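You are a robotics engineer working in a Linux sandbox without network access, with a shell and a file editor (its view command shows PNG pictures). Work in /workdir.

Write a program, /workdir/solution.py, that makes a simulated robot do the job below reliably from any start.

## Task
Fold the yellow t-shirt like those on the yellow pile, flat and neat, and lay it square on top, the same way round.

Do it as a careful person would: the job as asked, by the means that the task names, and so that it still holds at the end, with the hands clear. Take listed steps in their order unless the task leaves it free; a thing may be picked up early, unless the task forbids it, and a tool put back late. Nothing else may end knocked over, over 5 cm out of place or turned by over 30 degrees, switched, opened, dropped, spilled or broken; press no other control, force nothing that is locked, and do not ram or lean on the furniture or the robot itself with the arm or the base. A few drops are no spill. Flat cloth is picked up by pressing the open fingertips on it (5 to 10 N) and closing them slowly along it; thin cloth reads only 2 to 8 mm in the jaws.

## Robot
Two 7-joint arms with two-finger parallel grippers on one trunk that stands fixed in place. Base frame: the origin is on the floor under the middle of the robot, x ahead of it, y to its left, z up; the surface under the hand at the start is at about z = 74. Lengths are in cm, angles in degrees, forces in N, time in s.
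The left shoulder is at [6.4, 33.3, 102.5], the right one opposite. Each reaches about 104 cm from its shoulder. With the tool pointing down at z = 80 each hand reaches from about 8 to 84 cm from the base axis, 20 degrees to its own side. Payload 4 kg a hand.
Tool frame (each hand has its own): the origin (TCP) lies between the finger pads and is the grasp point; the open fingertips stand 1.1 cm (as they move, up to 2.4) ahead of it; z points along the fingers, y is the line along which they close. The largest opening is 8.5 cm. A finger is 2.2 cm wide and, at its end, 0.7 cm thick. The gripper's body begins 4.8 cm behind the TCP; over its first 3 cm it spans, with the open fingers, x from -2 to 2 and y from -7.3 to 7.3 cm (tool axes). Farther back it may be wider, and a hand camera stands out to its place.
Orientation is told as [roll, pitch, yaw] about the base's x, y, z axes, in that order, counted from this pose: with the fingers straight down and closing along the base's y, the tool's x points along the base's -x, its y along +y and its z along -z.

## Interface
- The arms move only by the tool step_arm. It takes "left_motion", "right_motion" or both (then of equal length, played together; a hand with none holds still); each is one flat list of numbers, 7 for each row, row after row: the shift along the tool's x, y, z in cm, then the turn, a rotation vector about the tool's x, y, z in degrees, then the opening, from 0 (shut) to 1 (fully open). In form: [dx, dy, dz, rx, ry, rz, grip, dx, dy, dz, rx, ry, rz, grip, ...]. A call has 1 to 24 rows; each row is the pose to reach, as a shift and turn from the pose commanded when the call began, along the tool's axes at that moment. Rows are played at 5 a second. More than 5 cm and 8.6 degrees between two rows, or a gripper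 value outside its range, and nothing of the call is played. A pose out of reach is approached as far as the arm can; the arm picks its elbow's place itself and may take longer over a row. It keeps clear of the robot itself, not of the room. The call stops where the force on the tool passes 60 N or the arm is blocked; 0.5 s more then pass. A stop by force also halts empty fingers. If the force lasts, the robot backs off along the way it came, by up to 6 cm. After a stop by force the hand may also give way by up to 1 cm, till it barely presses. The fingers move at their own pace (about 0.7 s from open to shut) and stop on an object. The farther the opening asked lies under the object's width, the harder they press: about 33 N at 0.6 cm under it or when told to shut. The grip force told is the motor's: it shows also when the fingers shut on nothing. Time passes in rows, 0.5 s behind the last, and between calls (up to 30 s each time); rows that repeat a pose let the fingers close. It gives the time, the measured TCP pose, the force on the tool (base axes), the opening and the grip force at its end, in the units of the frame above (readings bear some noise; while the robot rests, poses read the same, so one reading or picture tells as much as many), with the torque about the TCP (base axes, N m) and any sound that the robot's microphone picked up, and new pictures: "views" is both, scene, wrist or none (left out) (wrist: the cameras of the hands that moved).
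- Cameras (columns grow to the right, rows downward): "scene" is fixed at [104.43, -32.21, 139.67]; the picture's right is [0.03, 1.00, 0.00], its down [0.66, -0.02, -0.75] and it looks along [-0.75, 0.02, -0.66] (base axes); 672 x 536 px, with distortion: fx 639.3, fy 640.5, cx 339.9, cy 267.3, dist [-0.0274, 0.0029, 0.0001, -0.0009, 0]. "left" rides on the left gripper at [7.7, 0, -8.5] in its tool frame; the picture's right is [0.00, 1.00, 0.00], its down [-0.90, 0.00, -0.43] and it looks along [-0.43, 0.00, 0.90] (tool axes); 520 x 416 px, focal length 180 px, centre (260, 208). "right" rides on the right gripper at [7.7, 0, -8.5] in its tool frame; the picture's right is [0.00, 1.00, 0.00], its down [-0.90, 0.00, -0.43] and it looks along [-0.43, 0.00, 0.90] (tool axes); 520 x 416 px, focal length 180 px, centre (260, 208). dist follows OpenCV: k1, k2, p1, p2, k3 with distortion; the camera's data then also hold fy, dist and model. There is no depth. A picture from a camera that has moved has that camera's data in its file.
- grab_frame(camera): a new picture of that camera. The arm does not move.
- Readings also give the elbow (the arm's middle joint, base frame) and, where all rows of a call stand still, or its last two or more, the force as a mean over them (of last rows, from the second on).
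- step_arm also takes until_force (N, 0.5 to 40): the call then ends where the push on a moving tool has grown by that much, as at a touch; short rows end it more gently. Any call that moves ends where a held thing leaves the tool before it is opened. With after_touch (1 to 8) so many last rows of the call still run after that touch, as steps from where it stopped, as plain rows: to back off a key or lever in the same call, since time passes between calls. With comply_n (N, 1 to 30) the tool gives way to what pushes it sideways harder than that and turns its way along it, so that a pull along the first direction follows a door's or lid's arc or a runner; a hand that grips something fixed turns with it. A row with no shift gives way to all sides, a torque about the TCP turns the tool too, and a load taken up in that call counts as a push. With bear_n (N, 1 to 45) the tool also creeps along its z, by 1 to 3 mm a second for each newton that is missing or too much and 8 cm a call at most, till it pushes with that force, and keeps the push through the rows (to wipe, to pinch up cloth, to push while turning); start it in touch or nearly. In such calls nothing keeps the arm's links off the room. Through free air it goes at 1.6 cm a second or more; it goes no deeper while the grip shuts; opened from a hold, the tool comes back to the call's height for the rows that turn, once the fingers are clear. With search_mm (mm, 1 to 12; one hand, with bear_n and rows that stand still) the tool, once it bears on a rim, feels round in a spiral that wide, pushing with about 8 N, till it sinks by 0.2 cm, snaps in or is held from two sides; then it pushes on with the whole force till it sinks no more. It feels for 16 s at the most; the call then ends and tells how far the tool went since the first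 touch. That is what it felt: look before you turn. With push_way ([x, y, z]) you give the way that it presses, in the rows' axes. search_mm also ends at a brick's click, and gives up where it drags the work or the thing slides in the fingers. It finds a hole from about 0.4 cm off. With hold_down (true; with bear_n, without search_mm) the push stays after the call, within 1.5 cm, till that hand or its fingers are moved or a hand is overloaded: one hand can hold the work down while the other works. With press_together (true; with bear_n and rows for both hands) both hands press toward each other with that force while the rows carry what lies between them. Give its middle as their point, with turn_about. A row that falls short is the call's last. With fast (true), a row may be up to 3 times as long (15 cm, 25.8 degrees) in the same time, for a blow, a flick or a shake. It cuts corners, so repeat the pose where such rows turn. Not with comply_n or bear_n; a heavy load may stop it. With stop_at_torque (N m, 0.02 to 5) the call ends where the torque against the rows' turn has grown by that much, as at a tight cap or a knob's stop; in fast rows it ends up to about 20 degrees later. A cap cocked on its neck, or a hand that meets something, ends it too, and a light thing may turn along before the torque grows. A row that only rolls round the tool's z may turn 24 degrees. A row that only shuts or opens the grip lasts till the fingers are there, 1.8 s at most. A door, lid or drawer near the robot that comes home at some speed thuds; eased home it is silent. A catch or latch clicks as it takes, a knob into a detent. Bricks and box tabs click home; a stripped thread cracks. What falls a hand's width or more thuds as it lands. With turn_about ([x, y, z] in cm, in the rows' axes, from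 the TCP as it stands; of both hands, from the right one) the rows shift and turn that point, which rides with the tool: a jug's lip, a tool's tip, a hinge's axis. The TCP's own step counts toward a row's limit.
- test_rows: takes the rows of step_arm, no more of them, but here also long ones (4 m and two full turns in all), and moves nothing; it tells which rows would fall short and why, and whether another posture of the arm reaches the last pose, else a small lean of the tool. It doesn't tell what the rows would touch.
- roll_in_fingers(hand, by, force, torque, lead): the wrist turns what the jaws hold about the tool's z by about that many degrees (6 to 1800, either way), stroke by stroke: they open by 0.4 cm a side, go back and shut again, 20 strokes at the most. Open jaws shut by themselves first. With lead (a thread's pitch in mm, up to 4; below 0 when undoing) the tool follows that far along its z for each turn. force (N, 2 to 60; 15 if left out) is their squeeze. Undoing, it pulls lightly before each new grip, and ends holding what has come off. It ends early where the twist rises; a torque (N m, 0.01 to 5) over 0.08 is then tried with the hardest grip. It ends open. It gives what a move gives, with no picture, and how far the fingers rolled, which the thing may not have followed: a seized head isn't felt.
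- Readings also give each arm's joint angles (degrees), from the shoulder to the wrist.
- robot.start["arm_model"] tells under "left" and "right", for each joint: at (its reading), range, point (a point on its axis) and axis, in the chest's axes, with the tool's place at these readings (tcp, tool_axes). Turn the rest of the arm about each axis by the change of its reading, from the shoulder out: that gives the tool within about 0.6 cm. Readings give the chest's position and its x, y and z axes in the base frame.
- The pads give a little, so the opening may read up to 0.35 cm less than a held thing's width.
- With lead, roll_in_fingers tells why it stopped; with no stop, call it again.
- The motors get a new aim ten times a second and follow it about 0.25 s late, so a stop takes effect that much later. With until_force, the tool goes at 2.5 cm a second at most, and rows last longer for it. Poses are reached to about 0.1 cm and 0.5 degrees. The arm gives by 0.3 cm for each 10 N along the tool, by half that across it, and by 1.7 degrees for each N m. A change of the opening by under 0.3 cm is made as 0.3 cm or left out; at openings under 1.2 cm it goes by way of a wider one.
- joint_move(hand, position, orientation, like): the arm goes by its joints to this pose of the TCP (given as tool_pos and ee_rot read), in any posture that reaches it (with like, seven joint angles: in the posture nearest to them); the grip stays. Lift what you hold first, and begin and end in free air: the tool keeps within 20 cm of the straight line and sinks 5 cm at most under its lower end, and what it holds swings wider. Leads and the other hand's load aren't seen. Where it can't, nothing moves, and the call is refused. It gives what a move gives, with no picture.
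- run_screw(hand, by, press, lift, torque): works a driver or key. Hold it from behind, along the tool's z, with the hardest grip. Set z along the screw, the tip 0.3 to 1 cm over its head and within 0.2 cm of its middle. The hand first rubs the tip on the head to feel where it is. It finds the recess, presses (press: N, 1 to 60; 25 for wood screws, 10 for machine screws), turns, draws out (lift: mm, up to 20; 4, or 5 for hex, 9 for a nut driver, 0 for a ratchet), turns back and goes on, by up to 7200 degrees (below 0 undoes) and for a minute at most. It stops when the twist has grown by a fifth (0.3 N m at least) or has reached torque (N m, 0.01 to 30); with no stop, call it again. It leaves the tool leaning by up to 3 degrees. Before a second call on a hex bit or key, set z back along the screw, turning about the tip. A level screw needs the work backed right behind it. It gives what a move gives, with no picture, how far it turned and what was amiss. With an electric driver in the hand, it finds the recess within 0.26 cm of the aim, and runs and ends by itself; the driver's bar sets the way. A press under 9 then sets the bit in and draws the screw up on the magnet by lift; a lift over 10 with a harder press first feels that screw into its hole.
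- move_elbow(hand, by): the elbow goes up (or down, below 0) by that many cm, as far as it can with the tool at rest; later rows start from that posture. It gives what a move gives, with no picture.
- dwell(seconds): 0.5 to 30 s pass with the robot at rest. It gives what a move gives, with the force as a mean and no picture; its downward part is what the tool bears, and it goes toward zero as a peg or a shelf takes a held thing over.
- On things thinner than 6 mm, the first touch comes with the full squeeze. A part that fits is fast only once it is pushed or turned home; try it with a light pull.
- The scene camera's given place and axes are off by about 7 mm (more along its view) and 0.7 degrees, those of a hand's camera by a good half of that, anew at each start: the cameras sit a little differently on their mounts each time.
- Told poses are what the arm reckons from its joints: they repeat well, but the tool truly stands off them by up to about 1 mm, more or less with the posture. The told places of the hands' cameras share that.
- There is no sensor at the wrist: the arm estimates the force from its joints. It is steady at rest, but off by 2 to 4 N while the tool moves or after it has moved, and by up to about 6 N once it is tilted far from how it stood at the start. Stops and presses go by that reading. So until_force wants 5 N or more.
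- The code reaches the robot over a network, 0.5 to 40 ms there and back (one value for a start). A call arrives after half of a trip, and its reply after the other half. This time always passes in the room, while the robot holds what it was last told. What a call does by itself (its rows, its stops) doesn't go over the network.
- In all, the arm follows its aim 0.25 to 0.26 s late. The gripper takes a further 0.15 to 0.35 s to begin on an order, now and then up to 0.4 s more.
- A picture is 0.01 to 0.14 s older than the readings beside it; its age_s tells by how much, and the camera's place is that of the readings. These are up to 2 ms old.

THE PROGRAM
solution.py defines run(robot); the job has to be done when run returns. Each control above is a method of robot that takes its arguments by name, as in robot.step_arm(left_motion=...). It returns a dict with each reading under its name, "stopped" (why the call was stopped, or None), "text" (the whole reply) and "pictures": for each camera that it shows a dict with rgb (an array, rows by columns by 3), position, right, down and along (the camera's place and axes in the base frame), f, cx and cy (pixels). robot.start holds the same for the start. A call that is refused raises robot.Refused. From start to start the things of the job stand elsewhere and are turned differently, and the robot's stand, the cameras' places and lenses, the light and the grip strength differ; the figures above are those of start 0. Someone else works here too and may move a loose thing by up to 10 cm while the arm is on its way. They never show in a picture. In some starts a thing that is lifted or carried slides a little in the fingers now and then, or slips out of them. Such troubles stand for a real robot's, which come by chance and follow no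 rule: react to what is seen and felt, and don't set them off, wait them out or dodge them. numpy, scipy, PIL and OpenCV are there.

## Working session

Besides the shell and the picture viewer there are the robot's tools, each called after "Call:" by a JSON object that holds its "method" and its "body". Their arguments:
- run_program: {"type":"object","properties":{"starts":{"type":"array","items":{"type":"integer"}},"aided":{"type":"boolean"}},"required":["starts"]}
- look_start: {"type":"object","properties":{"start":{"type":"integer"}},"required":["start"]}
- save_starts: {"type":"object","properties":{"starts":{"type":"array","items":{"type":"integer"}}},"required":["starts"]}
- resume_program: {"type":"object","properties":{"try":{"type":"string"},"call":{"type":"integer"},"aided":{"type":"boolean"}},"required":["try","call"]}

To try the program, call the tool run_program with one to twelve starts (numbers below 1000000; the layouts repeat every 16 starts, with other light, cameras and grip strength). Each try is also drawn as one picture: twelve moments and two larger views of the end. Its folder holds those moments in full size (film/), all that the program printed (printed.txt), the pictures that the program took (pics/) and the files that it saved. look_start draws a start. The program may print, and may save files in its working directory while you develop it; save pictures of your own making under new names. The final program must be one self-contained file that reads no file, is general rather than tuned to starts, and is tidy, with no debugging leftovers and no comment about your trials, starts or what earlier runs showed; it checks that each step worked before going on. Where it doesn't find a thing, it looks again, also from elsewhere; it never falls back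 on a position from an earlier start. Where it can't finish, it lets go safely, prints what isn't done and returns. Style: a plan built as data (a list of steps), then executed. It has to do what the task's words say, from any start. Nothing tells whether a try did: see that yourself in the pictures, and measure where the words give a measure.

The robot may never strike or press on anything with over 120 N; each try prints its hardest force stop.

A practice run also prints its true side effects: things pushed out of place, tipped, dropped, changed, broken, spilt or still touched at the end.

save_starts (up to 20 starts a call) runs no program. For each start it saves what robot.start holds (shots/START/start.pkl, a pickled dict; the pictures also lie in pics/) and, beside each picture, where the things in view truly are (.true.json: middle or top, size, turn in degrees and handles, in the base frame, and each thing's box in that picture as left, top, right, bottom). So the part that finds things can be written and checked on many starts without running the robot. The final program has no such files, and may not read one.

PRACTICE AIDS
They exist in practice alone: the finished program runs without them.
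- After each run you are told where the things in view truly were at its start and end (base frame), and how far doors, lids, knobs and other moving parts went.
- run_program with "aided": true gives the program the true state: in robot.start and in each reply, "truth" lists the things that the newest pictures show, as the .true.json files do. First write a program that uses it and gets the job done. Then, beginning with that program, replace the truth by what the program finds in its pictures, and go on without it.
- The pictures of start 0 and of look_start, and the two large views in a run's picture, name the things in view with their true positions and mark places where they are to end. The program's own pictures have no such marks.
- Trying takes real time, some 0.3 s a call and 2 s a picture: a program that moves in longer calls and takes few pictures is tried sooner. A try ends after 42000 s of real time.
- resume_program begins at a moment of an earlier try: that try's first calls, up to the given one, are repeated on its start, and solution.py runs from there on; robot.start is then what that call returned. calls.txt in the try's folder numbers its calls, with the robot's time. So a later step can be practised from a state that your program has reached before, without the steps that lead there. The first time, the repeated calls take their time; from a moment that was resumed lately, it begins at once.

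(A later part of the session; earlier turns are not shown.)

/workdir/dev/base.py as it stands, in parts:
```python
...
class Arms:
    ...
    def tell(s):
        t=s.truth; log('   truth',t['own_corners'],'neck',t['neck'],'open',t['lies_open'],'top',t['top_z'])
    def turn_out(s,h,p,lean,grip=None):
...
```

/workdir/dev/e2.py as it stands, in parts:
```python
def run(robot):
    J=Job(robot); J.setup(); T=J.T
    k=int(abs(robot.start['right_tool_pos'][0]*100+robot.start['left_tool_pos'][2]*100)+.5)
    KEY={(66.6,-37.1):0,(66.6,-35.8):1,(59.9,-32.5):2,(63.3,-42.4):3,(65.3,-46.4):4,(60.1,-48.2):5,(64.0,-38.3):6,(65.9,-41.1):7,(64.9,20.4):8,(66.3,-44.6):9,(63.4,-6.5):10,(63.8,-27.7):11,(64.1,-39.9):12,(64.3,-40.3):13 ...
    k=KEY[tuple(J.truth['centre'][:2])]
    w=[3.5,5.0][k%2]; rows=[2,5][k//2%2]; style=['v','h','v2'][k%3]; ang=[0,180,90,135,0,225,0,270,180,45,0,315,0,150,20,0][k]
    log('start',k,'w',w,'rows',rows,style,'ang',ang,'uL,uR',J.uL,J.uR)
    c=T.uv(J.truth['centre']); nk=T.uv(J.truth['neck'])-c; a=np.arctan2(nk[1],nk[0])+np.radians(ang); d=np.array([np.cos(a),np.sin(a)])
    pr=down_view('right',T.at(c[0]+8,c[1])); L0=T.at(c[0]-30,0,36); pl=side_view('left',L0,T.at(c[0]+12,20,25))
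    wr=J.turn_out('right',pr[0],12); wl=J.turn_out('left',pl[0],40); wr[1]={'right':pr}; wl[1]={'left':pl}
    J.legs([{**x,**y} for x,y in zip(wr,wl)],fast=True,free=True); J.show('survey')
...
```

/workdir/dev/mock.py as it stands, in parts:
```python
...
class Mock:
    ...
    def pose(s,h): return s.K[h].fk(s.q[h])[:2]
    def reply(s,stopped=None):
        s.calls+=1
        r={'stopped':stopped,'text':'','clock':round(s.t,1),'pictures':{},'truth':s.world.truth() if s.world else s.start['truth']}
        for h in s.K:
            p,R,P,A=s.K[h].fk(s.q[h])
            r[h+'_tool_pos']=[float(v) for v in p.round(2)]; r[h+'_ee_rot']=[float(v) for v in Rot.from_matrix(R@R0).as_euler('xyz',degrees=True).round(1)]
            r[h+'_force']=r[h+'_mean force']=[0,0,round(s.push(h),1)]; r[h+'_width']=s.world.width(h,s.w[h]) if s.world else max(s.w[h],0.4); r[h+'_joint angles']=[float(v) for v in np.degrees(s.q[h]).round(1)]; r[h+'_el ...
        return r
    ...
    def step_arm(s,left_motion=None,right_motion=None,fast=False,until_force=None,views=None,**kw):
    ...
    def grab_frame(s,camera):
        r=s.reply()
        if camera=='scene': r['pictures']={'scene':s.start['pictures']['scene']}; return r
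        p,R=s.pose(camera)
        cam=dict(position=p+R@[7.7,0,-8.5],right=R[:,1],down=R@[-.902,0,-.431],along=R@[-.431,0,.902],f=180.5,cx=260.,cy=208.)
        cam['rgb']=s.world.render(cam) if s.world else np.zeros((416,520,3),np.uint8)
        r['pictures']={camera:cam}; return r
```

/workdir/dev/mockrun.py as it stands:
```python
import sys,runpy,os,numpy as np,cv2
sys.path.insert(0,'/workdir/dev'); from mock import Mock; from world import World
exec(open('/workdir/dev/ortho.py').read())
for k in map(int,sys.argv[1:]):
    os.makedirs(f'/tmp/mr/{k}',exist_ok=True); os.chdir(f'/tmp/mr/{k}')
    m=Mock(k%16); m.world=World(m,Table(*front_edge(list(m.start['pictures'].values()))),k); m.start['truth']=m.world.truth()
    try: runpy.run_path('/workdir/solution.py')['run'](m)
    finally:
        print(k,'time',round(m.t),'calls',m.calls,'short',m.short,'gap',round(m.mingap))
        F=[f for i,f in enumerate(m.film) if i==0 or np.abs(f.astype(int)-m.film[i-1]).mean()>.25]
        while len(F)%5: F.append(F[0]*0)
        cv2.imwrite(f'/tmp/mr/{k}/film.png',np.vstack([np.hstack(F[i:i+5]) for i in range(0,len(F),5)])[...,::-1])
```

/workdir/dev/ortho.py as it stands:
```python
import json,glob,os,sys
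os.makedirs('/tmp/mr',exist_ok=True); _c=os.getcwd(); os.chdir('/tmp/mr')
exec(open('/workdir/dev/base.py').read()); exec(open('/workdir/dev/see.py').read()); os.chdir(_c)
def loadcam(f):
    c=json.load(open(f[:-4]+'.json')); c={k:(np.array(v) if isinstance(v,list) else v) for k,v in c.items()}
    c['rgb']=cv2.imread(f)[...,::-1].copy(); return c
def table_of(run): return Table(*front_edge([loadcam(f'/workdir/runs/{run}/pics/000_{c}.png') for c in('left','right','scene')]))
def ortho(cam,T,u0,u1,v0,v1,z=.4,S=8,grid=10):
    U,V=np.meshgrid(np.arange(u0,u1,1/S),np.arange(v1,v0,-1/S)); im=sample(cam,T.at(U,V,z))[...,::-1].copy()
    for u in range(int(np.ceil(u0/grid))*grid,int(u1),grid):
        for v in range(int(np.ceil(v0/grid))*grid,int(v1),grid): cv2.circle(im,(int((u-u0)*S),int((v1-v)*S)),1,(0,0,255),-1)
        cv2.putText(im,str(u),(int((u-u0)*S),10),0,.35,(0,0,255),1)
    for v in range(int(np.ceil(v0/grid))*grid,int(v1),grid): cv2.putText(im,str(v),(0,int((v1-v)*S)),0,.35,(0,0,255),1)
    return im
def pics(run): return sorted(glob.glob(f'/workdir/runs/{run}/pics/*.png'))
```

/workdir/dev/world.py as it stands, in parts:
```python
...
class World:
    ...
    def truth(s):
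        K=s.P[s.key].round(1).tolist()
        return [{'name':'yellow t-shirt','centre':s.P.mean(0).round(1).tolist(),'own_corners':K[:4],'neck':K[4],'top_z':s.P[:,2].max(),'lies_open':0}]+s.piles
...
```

View /workdir/pics/v.png

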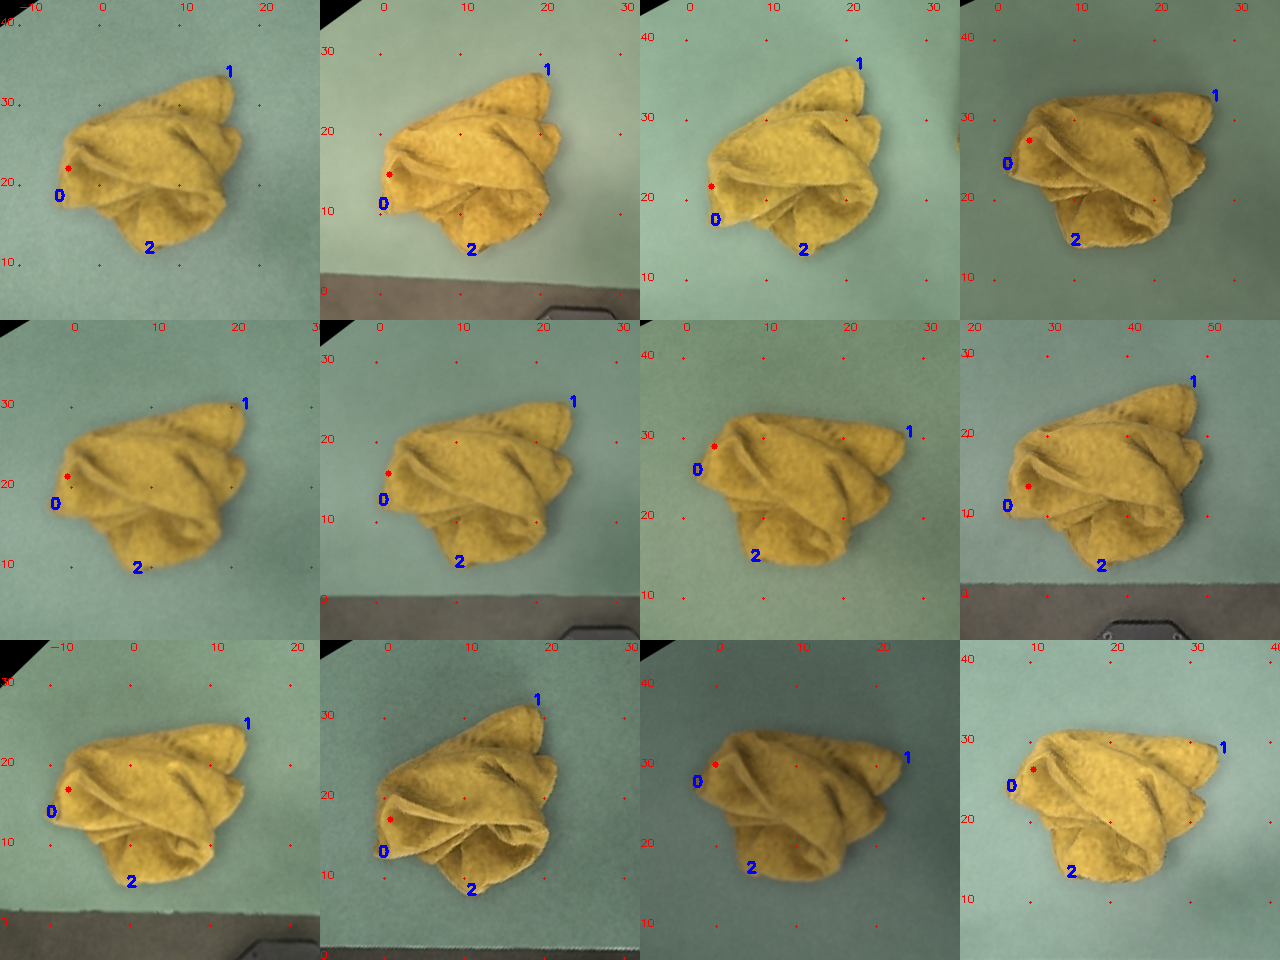

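```bash
cd /workdir; mkdir -p dev/old; cp dev/base.py dev/lib.py dev/e2.py dev/old/
cat > dev/a_head.py <<'E'
import cv2
import numpy as np
from scipy.spatial.transform import Rotation, Slerp
LOG = open('log.txt', 'w')
def log(*a): print(*a, file=LOG, flush=True)
def r1(x): return np.round(np.asarray(x, float), 1).tolist()

HANDS = ("left", "right")
TABLE_Z = 74.0
UP = np.array([0.0, 0.0, 1.0])


# ---------------------------------------------------------------- plane geometry

def unit(v):
    return v / (np.linalg.norm(v, axis=-1, keepdims=True) + 1e-9)


def way(degrees):
    """Unit vector(s) in the table's plane."""
    return np.stack([np.cos(np.radians(degrees)), np.sin(np.radians(degrees))], -1)


def angle(v):
    return np.degrees(np.arctan2(v[..., 1], v[..., 0]))


def wrap(degrees):
    return (degrees + 180) % 360 - 180


def left_of(v):
    return np.stack([-v[..., 1], v[..., 0]], -1)


def above(xy, height):
    """Point(s) at a height over the table."""
    xy = np.asarray(xy, float)
    return np.concatenate([xy, np.broadcast_to(TABLE_Z + height, xy.shape[:-1])[..., None]], -1)


def over(x):
    return np.maximum(x, 0)

E
cat > dev/b_arm.py <<'E'

# ---------------------------------------------------------------- the arms

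SHOULDER = {"left": np.array([6.2, 33.1, 102.5]), "right": np.array([6.2, -33.1, 102.5])}
UPPER_ARM, FOREARM, HAND = 42.1, 31.4, 33.3     # the hand: from the wrist to the fingertips
TIP = 2.3                                       # nearly shut fingertips stand this far ahead of the TCP
FULL_OPEN = 8.5
CAMERA = np.array([7.7, 0.0, -8.5 - TIP])       # from the fingertips, in the tool's axes
BULK = np.array([[0, 0, -2, 1.8], [0, 3.5, -7, 2.5], [0, -3.5, -7, 2.5], [0, 0, -13, 5], [0, 0, -22, 5],
                 [0, 0, -33, 6], [7.5, 2, -12, 2.5], [7.5, -2, -12, 2.5], [-3.5, 0, -12, 3]])  # balls


def tool(heading, lean=0.0):
    """Tool axes: the camera faces along the heading, and the fingers lean that way."""
    return Rotation.from_euler("ZY", [heading, -lean], degrees=True).as_matrix() @ np.diag([1.0, -1, -1])


def heading_of(axes):
    return angle(axes[:2, 1]) + 90


def bearing(hand, point):
    return angle(np.asarray(point)[..., :2] - SHOULDER[hand][:2])


def arm_joints(hand, tip, fingers):
    """Wrist and (raised) elbow for fingertips at `tip` that point along `fingers`."""
    wrist = tip - HAND * fingers
    line = wrist - SHOULDER[hand]
    far = np.linalg.norm(line, axis=-1, keepdims=True)
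    out = line / far
    run = np.clip((far ** 2 + UPPER_ARM ** 2 - FOREARM ** 2) / (2 * far), -UPPER_ARM, UPPER_ARM)
    rise = np.sqrt(UPPER_ARM ** 2 - run ** 2)
    return wrist, SHOULDER[hand] + run * out + rise * unit(UP - out * out[..., 2:])


def strain(hand, tip, fingers):
    """Above zero where the arm cannot take this pose."""
    wrist, elbow = arm_joints(hand, tip, fingers)
    far = np.linalg.norm(wrist - SHOULDER[hand], axis=-1)
    bend = np.degrees(np.arccos(np.clip((unit(wrist - elbow) * fingers).sum(-1), -1, 1)))
    return np.max([far - 71.8, 29 - far, (bend - 111) / 3], 0)


def eased(hand, tip, axes):
    """The axes, tilted no more than the arm needs to hold the fingertips there."""
    if strain(hand, tip, axes[:, 2]) <= 0:
        return axes
    tilts = np.arange(-90, 100, 0.5)
    turns = Rotation.from_rotvec(np.outer(tilts, np.r_[way(bearing(hand, tip) - 90), 0]), degrees=True)
    best = np.argmin(1000 * over(strain(hand, tip, turns.apply(axes[:, 2]))) + np.abs(tilts))
    return turns[best].as_matrix() @ axes


def lean_table():
    leans = np.array(sorted(range(-20, 92, 2), key=abs))
    out, height = np.meshgrid(np.arange(0.5, 120), np.arange(0, 72, 2), indexing="ij")
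    tip = above(np.stack([out, 0 * out], -1) + SHOULDER["left"][:2], height)[:, :, None]
    fingers = np.stack([np.sin(np.radians(leans)), 0 * leans, -np.cos(np.radians(leans))], -1)
    fine = strain("left", tip, fingers) <= -0.5
    return np.where(fine.any(-1), leans[fine.argmax(-1)], 180)


LEANS = lean_table()


def lean_needed(hand, xy, height):
    """Least lean with which the hand reaches these places; 180 where it cannot."""
    out = np.linalg.norm(xy - SHOULDER[hand][:2], axis=-1)
    return LEANS[np.minimum(out, 119).astype(int), int(min(height, 70) / 2)]


def effort(hand, xy, height=0):
    """A cost for working at these places, which rises steeply toward the end of the reach."""
    lean = np.abs(lean_needed(hand, xy, height))
    if height > 8:
        return over(lean - 65) / 10 + 100 * (lean > 90)
    return (lean / 30) ** 2 + over(lean - 42) / 2 + 100 * (lean > 54)


def crowding(left_xy, right_xy, height=0):
    """A cost for the arms being in each other's way with their fingertips at these places."""
    chains = []
    for hand, xy in zip(HANDS, (left_xy, right_xy)):
        lean = np.radians(np.minimum(lean_needed(hand, xy, height), 90))[..., None]
        fingers = np.concatenate([way(bearing(hand, xy)) * np.sin(lean), -np.cos(lean)], -1)
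        tip = above(xy, height)
        wrist, elbow = arm_joints(hand, tip, fingers)
        chains.append(np.stack([tip - 10 * fingers, tip - 21 * fingers, wrist, (wrist + elbow) / 2, elbow], -2))
    gap = np.linalg.norm(chains[0][..., None, :] - chains[1][..., None, :, :], axis=-1).min((-1, -2))
    return (over(24 - gap) / 6) ** 2 + 30 * (gap < 13)


def hands_gap(poses):
    """Room between two grippers, each given as (fingertips, axes)."""
    one, other = (tip + BULK[:, :3] @ axes.T for tip, axes in poses)
    return (np.linalg.norm(one[:, None] - other, axis=-1) - BULK[:, 3] - BULK[:, 3:]).min()


def postures(hand, tip, headings):
    """Ways (cost, axes) to stand on a point with the jaws level, near one of these headings; best first."""
    own = bearing(hand, tip)
    head, lean = np.meshgrid(own + np.arange(-120, 121, 5), np.arange(-24, 56, 2), indexing="ij")
    fingers = np.concatenate([way(head) * np.sin(np.radians(lean))[..., None],
                              -np.cos(np.radians(lean))[..., None]], -1)
    off = np.min([np.abs(wrap(head - h)) for h in headings], 0)
    cost = (off / 30 + np.abs(lean) / 30 + over(lean - 40) / 6 + np.abs(head - own) / 300
            + 20 * over(np.maximum(strain(hand, tip, fingers), strain(hand, tip + 3 * UP, fingers)) + 0.4))
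    order = np.argsort(cost, axis=None)
    return cost.flat[order], head.flat[order], lean.flat[order]


def stances(tips, headings):
    """Tool axes for each hand on its point, with room between the grippers."""
    options = {}
    for hand, tip in tips.items():
        cost, head, lean = postures(hand, tip, headings[hand])
        fresh = np.unique(np.c_[head // 20, lean // 10], axis=0, return_index=True)[1]
        options[hand] = [(cost[i], tool(head[i], lean[i])) for i in np.sort(fresh)[:24]]
    if len(tips) == 1:
        return {hand: options[hand][0][1] for hand in tips}
    best = (np.inf,)
    for (cost_l, left) in options["left"]:
        for (cost_r, right) in options["right"]:
            if cost_l + cost_r < best[0]:
                gap = hands_gap([(tips["left"], left), (tips["right"], right)])
                best = min(best, (cost_l + cost_r + over(6 - gap), left, right), key=lambda b: b[0])
    return dict(zip(HANDS, best[1:]))


def view_pose(hand, xy, height):
    """A pose whose camera, at this height, has the place in the middle of what the fingers leave free."""
    head = bearing(hand, xy)
    for lean in range(12, 70, 2):
        axes = tool(head, lean)
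        tip = above(xy - way(head) * height * np.tan(np.radians(lean - 8)), height) - axes @ CAMERA
        if strain(hand, tip, axes[:, 2]) <= -2:
            break
    return tip, axes, FULL_OPEN


class Arms:
    """Moves the fingertips of one or both hands along straight legs."""

    def __init__(self, robot):
        self.robot = robot
        self.state = dict(robot.start)
        self.opening = {hand: min(self.width(hand), FULL_OPEN) if self.width(hand) > 2 else 0.0 for hand in HANDS}
        self.calls = 0
        self.truth = None
        self.note(robot.start)

    def note(self, reply):
        self.state.update(reply)
        for t in reply.get('truth', []):
            if t['name'] == 'yellow t-shirt': self.truth = t
        return reply

    def axes(self, hand):
        turn = Rotation.from_euler("xyz", self.state[hand + "_ee_rot"], degrees=True)
        return turn.as_matrix() @ np.diag([-1.0, 1, -1])

    def tip(self, hand):
        return np.array(self.state[hand + "_tool_pos"], float) + TIP * self.axes(hand)[:, 2]

    def width(self, hand):
        return self.state[hand + "_width"]

    def push(self, hand):
        return self.state[hand + "_force"][2]

    def picture(self, camera):
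        self.calls += 1
        shot = dict(self.note(self.robot.grab_frame(camera=camera))["pictures"][camera])
        for key in ("position", "right", "down", "along"):
            shot[key] = np.array(shot[key], float)
        return shot

    def rows(self, legs, fast):
        """Cuts legs into rows. A leg maps a hand to (fingertips, axes, opening), None keeping a part;
        it may also name its least number of "rows" and its longest "step"."""
        hands = [hand for hand in HANDS if any(hand in leg for leg in legs)]
        now = {hand: (self.tip(hand), self.axes(hand), self.opening[hand]) for hand in hands}
        rows = {hand: [] for hand in hands}
        shares = np.linspace(0, 1, 21)
        for leg in legs:
            need, moves = np.full(20, leg.get("rows", 1) / 20.01), {}
            for hand in hands:
                start = now[hand]
                goal = [old if new is None else new for new, old in zip((*leg.get(hand, ()), None, None, None), start)]
                turn = Rotation.from_matrix(goal[1] @ start[1].T).as_rotvec()
                turns = Rotation.from_matrix([start[1]] + [
                    eased(hand, start[0] + s * (goal[0] - start[0]), Rotation.from_rotvec(s * turn).as_matrix() @ start[1])
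                    for s in shares[1:]])
                step = np.linalg.norm(goal[0] - start[0]) / 20 / leg.get("step", 13.5 if fast else 4.5)
                swing = np.degrees((turns[1:] * turns[:-1].inv()).magnitude()) / (24 if fast else 8)
                need = np.maximum(need, np.maximum(step, swing))
                moves[hand] = start, goal, Slerp(shares, turns)
                now[hand] = goal[0], turns[-1].as_matrix(), goal[2]
            total = np.r_[0, np.cumsum(need)]
            for s in np.interp(np.linspace(0, total[-1], int(np.ceil(total[-1])) + 1)[1:], total, shares):
                for hand, (start, goal, turns) in moves.items():
                    rows[hand].append((start[0] + s * (goal[0] - start[0]), turns(s).as_matrix(),
                                       start[2] + s * (goal[2] - start[2])))
        return rows

    def go(self, *legs, fast=False, **options):
        """Plays the legs; returns why the robot stopped, or None."""
        rows = self.rows(legs, fast)
        if fast:
            options["fast"] = True
        for first in range(0, len(next(iter(rows.values()))), 24):
            for hand, path in rows.items():
                here, axes, flat = np.array(self.state[hand + "_tool_pos"]), self.axes(hand), []
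                for tip, turned, opening in path[first:first + 24]:
                    flat += [*(axes.T @ (tip - TIP * turned[:, 2] - here)),
                             *Rotation.from_matrix(axes.T @ turned).as_rotvec(degrees=True),
                             np.clip(opening / FULL_OPEN, 0, 1)]
                    self.opening[hand] = opening
                options[hand + "_motion"] = [float(x) for x in flat]
            self.calls += 1
            stopped = self.note(self.robot.step_arm(**options))["stopped"]
            if stopped:
                if 'until_force' not in options: log('   STOP', self.calls, stopped[:200])
                return stopped
        return None

    def half_turn(self, hand, goal):
        """A pose on the way to the goal that unwinds the wrist's last joint."""
        model = self.robot.start["arm_model"][hand]
        sense = np.sign(np.dot(model["axis"][6], model["tool_axes"][2]))
        roll = -0.6 * sense * self.state[hand + "_joint angles"][6]
        return (self.tip(hand) + goal[0]) / 2, self.axes(hand) @ Rotation.from_euler("z", roll, degrees=True).as_matrix()

    def show(self, tag):
        st = self.state
        log(f"[{self.calls}] {tag} t={st['clock']}", *[f"\n    {h[0]}: {r1(self.tip(h))} head {wrap(heading_of(self.axes(h))):.0f} lean {np.degrees(np.arccos(min(1,-self.axes(h)[2,2]))):.0f} F{st[h+'_force']} w{st[h+'_width']} q{[round(q) for q in st[h+'_joint angles']]}" for h in HANDS])

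    def tell(self):
        t = self.truth; log('   truth', {k: t.get(k) for k in ('own_corners', 'neck', 'lies_open', 'top_z', 'corners')})

E
cat > dev/c_see.py <<'E'

# ---------------------------------------------------------------- pictures

def project(shot, points):
    """Pixels of points in a picture; far outside it for those that cannot be in it."""
    d = np.asarray(points, float) - shot["position"]
    depth = d @ shot["along"]
    depth = np.where(depth > 1, depth, np.nan)
    x, y = d @ shot["right"] / depth, d @ shot["down"] / depth
    if "dist" in shot:
        k1, k2, p1, p2, k3 = shot["dist"]
        r = x * x + y * y
        k = np.where(r < 1, 1 + k1 * r + k2 * r ** 2 + k3 * r ** 3, np.nan)
        x, y = x * k + 2 * p1 * x * y + p2 * (r + 2 * x * x), y * k + p1 * (r + 2 * y * y) + 2 * p2 * x * y
    pixels = np.stack([shot["f"] * x + shot["cx"], shot.get("fy", shot["f"]) * y + shot["cy"]], -1)
    return np.nan_to_num(pixels, nan=-99.0).clip(-9999, 9999).astype(np.float32)


def sample(shot, points, image):
    pixels = project(shot, points)
    return cv2.remap(image, pixels[..., 0], pixels[..., 1], cv2.INTER_LINEAR)


def sample_mask(shot, points, mask):
    return sample(shot, points, mask.astype(np.uint8) * 255) > 127


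def channels(shot):
    return cv2.GaussianBlur(shot["rgb"].astype(np.float32), (0, 0), 0.7).transpose(2, 0, 1)


def is_table(shot):
    r, g, b = channels(shot)
    return (g > 1.08 * r) & (g > 1.02 * b) & (g > 45) & (b > 0.88 * r)


def is_cloth(shot):
    r, g, b = channels(shot)
    return (r > 0.97 * g) & (r - b > 0.36 * r) & (r > 35)


def disc(radius):
    return cv2.getStructuringElement(cv2.MORPH_ELLIPSE, (2 * radius + 1, 2 * radius + 1))


def opened(mask, radius):
    return cv2.morphologyEx(mask.astype(np.uint8), cv2.MORPH_OPEN, disc(radius)) > 0


def grown(mask, radius):
    return cv2.dilate(mask.astype(np.uint8), disc(radius)) > 0


def outline(mask):
    """Cells (row, column) round the largest patch of a mask."""
    return max(cv2.findContours(mask.astype(np.uint8), cv2.RETR_EXTERNAL, cv2.CHAIN_APPROX_NONE)[0],
               key=cv2.contourArea)[:, 0, ::-1]


def filled(cells, shape):
    return cv2.fillPoly(np.zeros(shape, np.uint8), [np.ascontiguousarray(cells[:, ::-1], np.int32)], 1) > 0


def largest(mask):
    """The largest patch, with its holes filled."""
    return filled(outline(mask), mask.shape) if mask.any() else mask


def hull(mask):
    return filled(cv2.convexHull(np.argwhere(mask).astype(np.int32))[:, 0], mask.shape)


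class Grid:
    """Square cells on the table's plane; the first index runs along `first`, the second to its left."""

    def __init__(self, origin, first, span, cell):
        self.origin, self.axes, self.cell = origin, np.array([first, left_of(first)]), cell
        self.low = np.array([span[0], span[2]])
        self.own = np.stack(np.meshgrid(np.arange(*span[:2], cell), np.arange(*span[2:], cell), indexing="ij"), -1)
        self.xy = origin + self.own @ self.axes
        self.shape = self.xy.shape[:2]

    def read(self, values, xy):
        i = np.rint(((xy - self.origin) @ self.axes.T - self.low) / self.cell).astype(int)
        return values[i[..., 0].clip(0, self.shape[0] - 1), i[..., 1].clip(0, self.shape[1] - 1)]

    def depth(self, mask):
        """Distance to the mask's edge: positive inside it, negative outside."""
        inside, outside = (cv2.distanceTransform(m.astype(np.uint8), cv2.DIST_L2, 5) for m in (mask, ~mask))
        return (inside - outside) * self.cell


ROOM = Grid(np.zeros(2), way(0), (0, 160, -150, 110), 0.5)


def table_seen(shots):
    return opened(np.any([sample_mask(s, above(ROOM.xy, 0), is_table(s)) for s in shots], 0), 2)


def front_edge(top):
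    """The table's near edge: the direction into the table, and its distance from the base."""
    rim = ROOM.xy[tuple(outline(top).T)]
    best = (0,)
    for into in way(np.arange(-80, 80, 0.5)):
        far = rim @ into
        near = np.percentile(far, 3) + 0.5
        best = max(best, ((np.abs(far - near) < 0.8).sum(), into, near), key=lambda b: b[0])
    return best[1:]

E
cat > dev/e3.py <<'E'

SHIRT = np.array([(15.7, 0), (15.7, 29), (22, 27.4), (26, 35.6), (14.2, 41.9), (5.3, 44.8)])
FOLD, LENGTH = 9.3, 44.8

def pile_box(p, m=2):
    c = np.array(p['centre'][:2]); x = way(p['yaw']); y = left_of(x)
    return np.array([above(c + i * (9.5 + m) * x + j * (11.5 + m) * y, z) for i in (-1, 1) for j in (-1, 1) for z in (0, 7)])

class Job(Arms):
    def note(s, r):
        ps = [t for t in r.get('truth', []) if t['name'].startswith('folded') and t['centre'][2] > 78]
        if ps: s.pile = ps[0]
        return super().note(r)

    def cloth_pixels(s, shot):
        m = is_cloth(shot).astype(np.uint8)
        uv = project(shot, pile_box(s.pile, 1))
        if (uv > -99).all(): cv2.fillConvexPoly(m, cv2.convexHull(uv.astype(np.int32)), 0)
        return m > 0

    def cloth(s, shot, grid, height=0.4):
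        return largest(opened(sample_mask(shot, above(grid.xy, height), s.cloth_pixels(shot)) & (ROOM.read(s.inside, grid.xy) > -3), 1))

    def survey(s):
        shots = [{k: np.array(v) if isinstance(v, list) else v for k, v in p.items()} for p in s.robot.start['pictures'].values()]
        into, near = front_edge(largest(table_seen(shots))); right = -left_of(into)
        foot = lambda h: SHOULDER[h][:2] + into * (near - SHOULDER[h][:2] @ into)
        s.into = into
        goals = {'right': view_pose('right', foot('right') - right * 22 + into * 30, 54), 'left': view_pose('left', foot('left') - right * 18 + into * 26, 46)}
        s.go({h: s.half_turn(h, goals[h]) for h in HANDS}, goals, fast=True); s.show('survey')
        shots += [s.picture('left'), s.picture('right')]
        green = table_seen(shots); top = hull(largest(green))
        s.inside = np.minimum(ROOM.depth(top), ROOM.xy @ into - near - 1.2)
        heap = s.cloth(shots[-1], ROOM)
        s.room = ROOM.depth(~opened((s.inside > 1.5) & ~green & ~grown(heap, 4), 3))
        cv2.imwrite('map.png', np.dstack([np.clip(s.room * 20, 0, 255), np.clip(s.inside * 20, 0, 255), heap * 255]).astype(np.uint8))
        return shots[-1], ROOM.xy[heap].mean(0)

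    def trouble(s, xy, spare=2.5):
        return (over(2.5 - ROOM.read(s.room, xy)) ** 2 + over(spare - ROOM.read(s.inside, xy)) ** 2) / 8

    def place(s, span, side, drop, shape, later, keep=1.0, hands=HANDS):
        """shape: (s, t, spare) points; later: pairs of (s, t) points or (None, point)"""
        spots = ROOM.xy[::5, ::5][(s.inside[::5, ::5] > 2) & (s.room[::5, ::5] > 4)]
        spots = spots[effort('left', spots) < 50]
        a0, b0 = (s.tip(h)[:2] for h in HANDS); now = angle(b0 - a0)
        turn = np.arange(-135, 136, 7.5)
        A = np.repeat(spots, len(turn), 0); turn = np.tile(turn, len(spots)); E = way(now + turn); N = side * left_of(E)
        at = lambda p: A + p[0] * E + p[1] * N
        cost = keep * (turn / 60) ** 2 + np.linalg.norm(at((span / 2, drop / 2)) - (a0 + b0) / 2, axis=1) / 60
        for h, x in zip(HANDS, (0, span)):
            cost += effort(h, at((x, 0))) / 2 + effort(h, at((x, drop + s.extra)), drop + 2)
        ok = cost < max(50, cost.min() + 20); A, E, N, cost = A[ok], E[ok], N[ok], cost[ok]
        for p in shape:
            cost += np.maximum(s.trouble(at(p), p[2]), s.trouble(at((p[0], p[1] + s.extra * p[1] / drop)), p[2] - 2))
        ok = np.argsort(cost)[:2500]; A, E, N, cost = A[ok], E[ok], N[ok], cost[ok]
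        cost += crowding(at((0, 0)), at((span, 0))) + crowding(at((0, drop + s.extra)), at((span, drop + s.extra)), drop + 2)
        for p, q, free in later:
            P, Q = at(p), at(q); c = effort('left', P) + effort('right', Q) + crowding(P, Q)
            cost += np.minimum(c, effort('left', Q) + effort('right', P) + crowding(Q, P)) if free else c
        i = np.argmin(cost); log(f'   place cost {cost[i]:.1f} turn {wrap(angle(E[i]) - now):.0f} A {r1(A[i])} e {angle(E[i]):.0f}')
        return A[i], E[i], N[i], cost[i]

    def pinch(s, spots, axes, w=3.5, rest=0.35, shifts={}, clear=1.2, press=8):
        low = {h: above(spots[h], rest + 1.1 * axes[h][2, 0]) for h in spots}
        s.go({h: (low[h] + UP * (clear + 7), axes[h], w) for h in spots}, fast=True)
        s.go({h: (low[h] + UP * clear,) for h in spots})
        F0 = {h: s.push(h) for h in spots}
        st = s.go({**{h: (low[h] - UP * 0.7,) for h in spots}, 'step': 0.5}, until_force=6)
        dz = {h: s.tip(h)[2] - low[h][2] for h in spots}; F1 = {h: s.push(h) for h in spots}
        more = {h: np.clip((press - (F1[h] - F0[h])) / 18, 0.15, 0.5) + 0.2 * axes[h][2, 0] for h in spots}
        deep = {h: s.tip(h) - UP * more[h] for h in spots}
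        s.go({h: (deep[h],) for h in spots}, {**{h: (deep[h] + np.r_[shifts.get(h, np.zeros(2)), 0], None, 0) for h in spots}, 'rows': 3}, {h: () for h in spots})
        for h in spots: log(f'   pinch {h} at {r1(spots[h])} head {wrap(heading_of(axes[h])):.0f} lean {np.degrees(np.arcsin(axes[h][2,0])):.0f} stop {bool(st)} dz {dz[h]:.2f} F {F0[h]} {F1[h]} {s.push(h)} more {more[h]:.2f} width {s.width(h)}')
        return [h for h in spots if s.width(h) < 0.08]

    def pinch_sure(s, spots, axes, inward, **kw):
        for k in range(3):
            missed = s.pinch(spots, axes, **kw)
            if not missed: return
            s.go({h: (s.tip(h) + UP * 2, None, 3.5) for h in missed})
            spots = {h: spots[h] + 0.8 * inward[h] for h in missed}; kw['press'] = 11
        raise RuntimeError('no hold')

    def pinch_one(s, h, xy, inward, **kw):
        s.pinch_sure({h: xy}, stances({h: above(xy, 0)}, {h: [bearing(h, xy)]}), {h: inward}, **kw)

    def pinch_line(s, p, q, w, rest):
        cost = lambda a, b: effort('left', a) + effort('right', b) + crowding(a, b)
        swapped = cost(q, p) < cost(p, q)
        ends = dict(zip(HANDS, (q, p) if swapped else (p, q))); e = unit(ends['right'] - ends['left']); inward = {'left': e, 'right': -e}
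        axes = stances({h: above(ends[h] + 2 * inward[h], 0) for h in HANDS}, {h: [angle(e), angle(-e)] for h in HANDS})
        along = {h: abs(axes[h][:2, 1] @ e) for h in HANDS}
        spots = {h: ends[h] + inward[h] * (1.5 + (w / 2 - 0.6) * along[h]) for h in HANDS}
        s.pinch_sure(spots, axes, inward, w=w, rest=rest, shifts={h: inward[h] * along[h] * w / 2 for h in HANDS})
        return swapped, np.linalg.norm(s.tip('left')[:2] - ends['left'])

    def lay(s, A, E, N, span, drop, rest, rise=None, back=None):
        now = {h: s.tip(h) for h in HANDS}; turn = wrap(angle(E) - angle(now['right'][:2] - now['left'][:2]))
        end = {'left': A, 'right': A + span * E}
        axes = stances({h: above(end[h], rest) for h in HANDS}, {h: [heading_of(s.axes(h)) + turn] for h in HANDS})
        rise = drop + 2 if rise is None else rise; back = drop + s.extra if back is None else back
        m0 = (now['left'] + now['right'])[:2] / 2; m1 = A + span / 2 * E + N * back; span0 = np.linalg.norm((now['left'] - now['right'])[:2])
        legs = []; n = 2 + int(abs(turn) > 40); h0 = min(now[h][2] for h in HANDS) - TABLE_Z
        R0 = {h: s.axes(h) for h in HANDS}
        for k in range(1, n + 1):
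            f = k / n; g = f ** 1.4; e = way(angle(E) - turn * (1 - g)); m = m0 + (m1 - m0) * g; sp = span0 + (span - span0) * f
            legs.append({h: (above(m + sg * e * sp / 2, h0 + (rise - h0) * f), Slerp([0, 1], Rotation.from_matrix([R0[h], axes[h]]))(g).as_matrix()) for h, sg in zip(HANDS, (-1, 1))})
        legs.append({'left': (), 'rows': 2})
        lift = {h: rest + 0.3 + 1.1 * axes[h][2, 0] for h in HANDS}
        legs.append({**{h: (above(end[h] + N * 3, lift[h] + 1.5), axes[h]) for h in HANDS}, 'step': 4})
        legs.append({**{h: (above(end[h], lift[h]), axes[h]) for h in HANDS}, 'rows': 2})
        st = s.go(*legs); s.show('laid')
        if st: raise RuntimeError('stopped')

    def let_go(s, hands, out, look, height, w=3.0):
        tips = {h: s.tip(h) for h in hands}; out = np.r_[out, 0]
        sweep = {h: tips[h] + out * (0.5 + 2.5 * abs(s.axes(h)[:, 1] @ out)) for h in hands}
        s.go({h: (None, None, w) for h in hands}, {**{h: (sweep[h] + UP * 0.2,) for h in hands}, 'rows': 2}, {h: (sweep[h] + UP * 4 - 3 * s.axes(h)[:, 2],) for h in hands})
        goal = {'right': view_pose('right', look, height)}
        if 'left' in hands:
            b = bearing('left', tips['left']); goal['left'] = (above(tips['left'][:2] - way(b) * 16 + way(b + 90) * 8, 22), tool(b, 20), FULL_OPEN)
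        s.go({h: (s.tip(h) + UP * 8,) for h in hands}, goal, fast=True); s.show('look')
        shot = s.picture('right'); s.tell()
        if 'left' in hands: s.picture('left')
        return shot

def edge(grid, mask, x, sign, half=1.0):
    """where the cloth ends along the grid's second axis, at first coordinate x"""
    rows = np.abs(grid.own[:, 0, 0] - x) <= half; ys = grid.own[0, :, 1]
    return sign * np.median([(sign * ys[m]).max() for m in mask[rows] if m.any()])

def key_of(robot):
    return KEY[tuple(np.round(robot.start['right_tool_pos'][:2], 0))]

def run(robot):
    J = Job(robot); k = key_of(robot); J.extra = 6
    w = [3.0, 4.0][k % 2]; rise2, back2 = [(12, 11), (15, 13), (18, 15)][k % 3]; grip = k // 2 % 3
    log('start', k, 'w', w, 'second', rise2, back2, 'grip', grip)
    try: steps(J, w, rise2, back2, grip)
    except Exception as e:
        import traceback; log(traceback.format_exc()); print('failed', repr(e)[:100])

def steps(J, w, rise2, back2, grip):
    shot, centre = J.survey()
    # 1 tip
    b = bearing('left', centre)
    J.go({'right': view_pose('right', centre, 32)}, fast=True); shot = J.picture('right')
    G = Grid(centre, way(0), (-30, 30, -30, 30), 0.25); M = J.cloth(shot, G); C = outline(M)
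    D = disc(12).astype(np.float32); share = cv2.filter2D(M.astype(np.float32), -1, D / D.sum())[tuple(C.T)]
    tip = G.xy[tuple(C[np.argmin(share)])]; P = G.xy[M]; inw = unit(P[np.linalg.norm(P - tip, axis=1) < 4].mean(0) - tip)
    log('   tip', r1(tip), share.min(), 'neck', J.truth['neck'])
    J.pinch_one('right', tip + 1.8 * inw, inw, clear=2.5); J.show('tip')
    # tail
    spots = ROOM.xy[::5, ::5][(J.inside[::5, ::5] > 5) & (J.room[::5, ::5] > 6)]; spots = spots[effort('left', spots) < 3]
    ang = np.arange(0, 360, 7.5); A = np.repeat(spots, len(ang), 0); E = way(np.tile(ang, len(spots)))
    cost = effort('left', A) + effort('right', A - 5 * E, 52) + effort('right', A + 47 * E, 10) + crowding(A, A + 47 * E)
    for x in (-5, 10, 20, 30): cost += J.trouble(A + x * E + 7 * left_of(E)) + J.trouble(A + x * E - 7 * left_of(E))
    cost += J.trouble(A + 44 * E, 4) + (wrap(angle(E) - angle(SHOULDER['right'][:2] + 50 * J.into - SHOULDER['left'][:2]) + 15) / 60) ** 2 + np.linalg.norm(A - tip, axis=1) / 60
    i = np.argmin(cost); A, E = A[i], E[i]; log('   tail plan', r1(A), angle(E), cost[i])
    up = above(A - 5 * E, 52); end = above(A + 46 * E, 10); bl = bearing('left', A)
    park = (above(A - way(bl) * 34 + way(bl + 90) * 14, 28), tool(bl, 30))
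    J.go({'right': (J.tip('right') + UP * 14,)}, {'right': (up, tool(bearing('right', up))), 'left': park}, {'right': (), 'rows': 2},
         {'right': ((up + end) / 2,)}, {'right': (end, tool(bearing('right', end))), 'left': view_pose('left', A, 30)}); J.show('tail laid')
    shot = J.picture('left'); J.tell(); J.picture('right')
    G = Grid(A, E, (-25, 20, -20, 20), 0.25); P = G.xy[J.cloth(shot, G)]
    tail = P[np.argmax(np.linalg.norm(P - end[:2], axis=1))]; inw = unit(P[np.linalg.norm(P - tail, axis=1) < 4].mean(0) - tail)
    J.pinch_one('left', tail + 1.8 * inw, inw); J.show('tail')
    # 2 spread by the diagonal
    span = np.linalg.norm(J.tip('left') - J.tip('right')) + 1; log('   span', span)
    shape = [(0, 0, 3), (span, 0, 3), (12, 28, 4), (6, 14, 3), (27, 24, 0), (40, 20, 0), (span / 2, 0, 3)]
    plans = [(J.place(span, side, 28, shape, [((0, 0), (12, 27), False)], keep=0.5), side) for side in (1, -1)]
    (A, E, N, _), side = min(plans, key=lambda p: p[0][3])
    J.lay(A, E, N, span, 28, 1.0)
    shot = J.let_go(['right'], -N, A + 20 * E + 14 * N, 42)
    G = Grid(A, E, (-25, 60, -45, 45), 0.25); P = G.xy[J.cloth(shot, G)]; P = P[np.linalg.norm(P - A, axis=1) < 36]
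    corner = P[np.argmax(P @ (0.94 * N - 0.34 * E))]
    K = np.array(J.truth['own_corners'])[:2, :2]; held = np.argmin(np.linalg.norm(K - A, axis=1))
    log('   corner', r1(corner), 'far', np.linalg.norm(corner - A), 'held', held, np.linalg.norm(K[held] - A), 'off truth', np.linalg.norm(corner - K[1 - held]))
    if np.linalg.norm(corner - K[1 - held]) > 5: corner = K[1 - held]
    inw = unit(P[np.linalg.norm(P - corner, axis=1) < 4].mean(0) - corner)
    J.pinch_one('right', corner + 2.0 * inw, inw); J.show('hem')
    # 3 lay by the hem, face up
    span = 28.0; side = 1 if held == 0 else -1; c = span / 2
    shape = [(c + sg * x, y - 1, -3 if x > 20 else 2.5) for x, y in SHIRT for sg in (-1, 1)] + [(c + sg * 15.7, 15, 2.5) for sg in (-1, 1)]
    plans = [(J.place(span, side, 44, shape, [((c + sg * FOLD, 1), (c + sg * FOLD, 41), True)], keep=0.3), sg) for sg in (-1, 1)]
    (A, E, N, _), sg = min(plans, key=lambda p: p[0][3])
    J.lay(A, E, N, span, 44, 0.6)
    shot = J.let_go(HANDS, -N, A + c * E + 21 * N, 50)
    # 4 first side
    K = np.array(J.truth['own_corners'])[:2, :2]; neck = np.array(J.truth['neck'][:2]); o = K.mean(0); ey = unit(neck - o); ex = -left_of(ey)
    G = Grid(o, ex, (-35, 35, -12, 56), 0.25); M = J.cloth(shot, G)
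    log('   flat: hem', np.linalg.norm(K[0] - K[1]), 'len', np.linalg.norm(neck - o), 'area', M.sum() / 16, 'face', np.sign((K[1] - K[0]) @ ex))
    def line(x): return [o + x * ex + edge(G, M, x, sn) * ey for sn in (-1, 1)]
    both = lambda a, b: min(effort('left', a) + effort('right', b) + crowding(a, b), effort('left', b) + effort('right', a) + crowding(b, a))
    sg = min((-1, 1), key=lambda g: both(*line(g * FOLD)) + 0.1 * np.linalg.norm(o + g * FOLD * ex - SHOULDER['left'][:2]))
    swapped, inset = J.pinch_line(*line(sg * FOLD), w, 0.35); J.show('first side')
    a, b = (J.tip(h)[:2] for h in HANDS); span = np.linalg.norm(b - a); side = np.sign(left_of(b - a) @ ex) * -sg
    S = lambda y: (43.5 - y if swapped else y) - inset
    shape = [(S(y), x + FOLD - 1, -3 if x > 20 else 2.5) for x, y in SHIRT] + [(S(0), 0, 3), (S(43), 0, 3), (S(15), 24, 2.5)]
    A, E, N, _ = J.place(span, side, 34, shape, [((0, 18), (span, 18), False), ((S(22), 2), (S(22), 16), True)])
    J.lay(A, E, N, span, 34, 0.8)
    shot = J.let_go(HANDS, -N, A + span / 2 * E + 14 * N, 44)
    # 5 second side
    G = Grid(A, E, (-15, 55, -45, 45), 0.25); M = J.cloth(shot, G)
    xs = np.arange(6, span - 5, 2.0); fit = np.polyfit(xs, [edge(G, M, x, -side) for x in xs], 1); log('   fold edge', fit)
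    o = A + fit[1] * left_of(E); E = unit(E + fit[0] * left_of(E)); N = side * left_of(E)
    G = Grid(o, -left_of(E), (-45, 45, -15, 55), 0.25); M = J.cloth(shot, G); wide = 2 * FOLD - 0.3
    sw2, _ = J.pinch_line(*[o + wide * N + edge(G, M, -side * wide, sn) * E for sn in (-1, 1)], w, 0.4); J.show('second side')
    a, b = (J.tip(h)[:2] for h in HANDS); span = np.linalg.norm(b - a)
    J.lay(a - 0.5 * N, unit(b - a), -N, span, 17, 1.2, rise=rise2, back=back2)
    centre = (a + b) / 2 - FOLD * N
    shot = J.let_go(HANDS, N, centre, 40)
    # 6 half
    ey = -E if swapped else E
    G = Grid(centre, -left_of(ey), (-25, 25, -35, 35), 0.25); M = J.cloth(shot, G, 0.8)
    y0, y1 = (np.mean([edge(G, M, x, sn) for x in (-6, 6)]) for sn in (-1, 1)); half = (y0 + y1) / 2 - 0.3
    G = Grid(centre, ey, (-35, 35, -25, 25), 0.25); M = J.cloth(shot, G, 0.8)
    ends = [centre + half * ey + edge(G, M, half, sn) * left_of(ey) for sn in (-1, 1)]
    log('   strip length', y1 - y0, 'widths', r1([edge(G, M, x, 1) - edge(G, M, x, -1) for x in np.linspace(y0 + 3, y1 - 4, 6)]))
    J.pinch_line(*ends, w + 0.5, 0.7); J.show('half')
    a, b = (J.tip(h)[:2] for h in HANDS); span = np.linalg.norm(b - a); side = np.sign(left_of(b - a) @ ey); J.extra = 4
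    A, E, N, _ = J.place(span, side, 22, [(x, y, 3) for x in (-3, span + 3) for y in (0, 11, 22)], [], keep=4)
    J.lay(A, E, N, span, 22, 1.8)
    centre = A + span / 2 * E + 10 * N
    shot = J.let_go(HANDS, -N, centre, 34)
    # 7 onto the pile
    G = Grid(centre, -left_of(N), (-25, 25, -25, 25), 0.25); M = J.cloth(shot, G, 1.2)
    x0, x1 = np.percentile(G.own[M][:, 0], [2, 98]); xm = (x0 + x1) / 2; y0 = edge(G, M, xm, -1, 3); y1 = G.own[M][:, 1].max()
    log('   package', x1 - x0, y1 - y0, 'area', M.sum() / 16)
    wide, inset = [(4.0, 2.6), (6.5, 3.6), (7.0, 2.2)][grip]
    spot = centre - xm * left_of(N) + (y0 + inset) * N
    collar = way(J.pile['yaw'] + 90); goal = np.array(J.pile['centre'][:2]) - collar * (11.45 - inset + 0.5); turn = wrap(angle(collar) - angle(N))
    head = min((angle(N) + 90, angle(N) - 90), key=lambda hd: max(abs(wrap(hd - bearing('right', spot))), abs(wrap(hd + turn - bearing('right', goal)))))
    J.pinch_sure({'right': spot}, stances({'right': above(spot, 0)}, {'right': [head]}), {'right': N}, w=wide, rest=1.3, clear=1.8, press=10); J.show('package')
    head = heading_of(J.axes('right')); top = 6.2; up = above(goal + collar * 23, top + 24)
    J.go({'right': (above(spot + N * 8, 22),)}, {'right': (above((spot + 8 * N + up[:2]) / 2, top + 26), tool(head + turn / 2))}, {'right': (up, tool(head + turn))}, {'right': (), 'rows': 2})
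    J.picture('left'); J.picture('scene'); J.picture('right')
    J.go({'right': (above(goal + collar * 2, top + 3), tool(head + turn)), 'step': 3.5}, {'right': (above(goal, top + 2), tool(head + turn)), 'rows': 2}); J.show('on pile')
    J.let_go(['right'], -collar, np.array(J.pile['centre'][:2]), 36, w=4.0); log('   pile', J.pile)
E
python3 - <<'E'
import pickle,numpy as np
K={tuple(float(x) for x in np.round(pickle.load(open(f'/workdir/shots/{k}/start.pkl','rb'))['right_tool_pos'][:2],0)):k for k in range(16)}
print(len(K)); open('/workdir/dev/key.py','w').write(f'KEY={K}\n')
print({k:pickle.load(open(f'/workdir/shots/{k}/start.pkl','rb'))['right_tool_pos'] for k in range(16)})
E
cat dev/a_head.py dev/b_arm.py dev/c_see.py dev/key.py dev/e3.py > solution.py; time python3 dev/mockrun.py 4 2>&1 | tail -20; cat /tmp/mr/4/log.txt | cut -c1-200
```

```text
16
{0: [49.36, -56.8, 99.84], 1: [43.7, -53.3, 107.61], 2: [42.23, -56.45, 100.12], 3: [42.75, -56.9, 110.48], 4: [49.27, -59.26, 106.72], 5: [32.23, -48.22, 102.16], 6: [42.32, -46.27, 107.82], 7: [43.54, -61.93, 103.85], 8: [44.65, -11.08, 103.58], 9: [38.18, -56.98, 105.02], 10: [48.03, -25.47, 101.49], 11: [48.37, -57.64, 100.6], 12: [40.07, -52.16, 99.55], 13: [39.34, -49.2, 110.5], 14: [43.69, -49.79, 107.0], 15: [45.78, -42.89, 108.78]}
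  MOCK: arms 10.4 apart
  MOCK: arms 9.5 apart
  MOCK: arms 7.9 apart
  MOCK: arms 6.1 apart
  MOCK: arms 5.8 apart
4 time 111 calls 72 short 0 gap 6
start 4 w 3.0 second 15 13 grip 2
[1] survey t=3.2 
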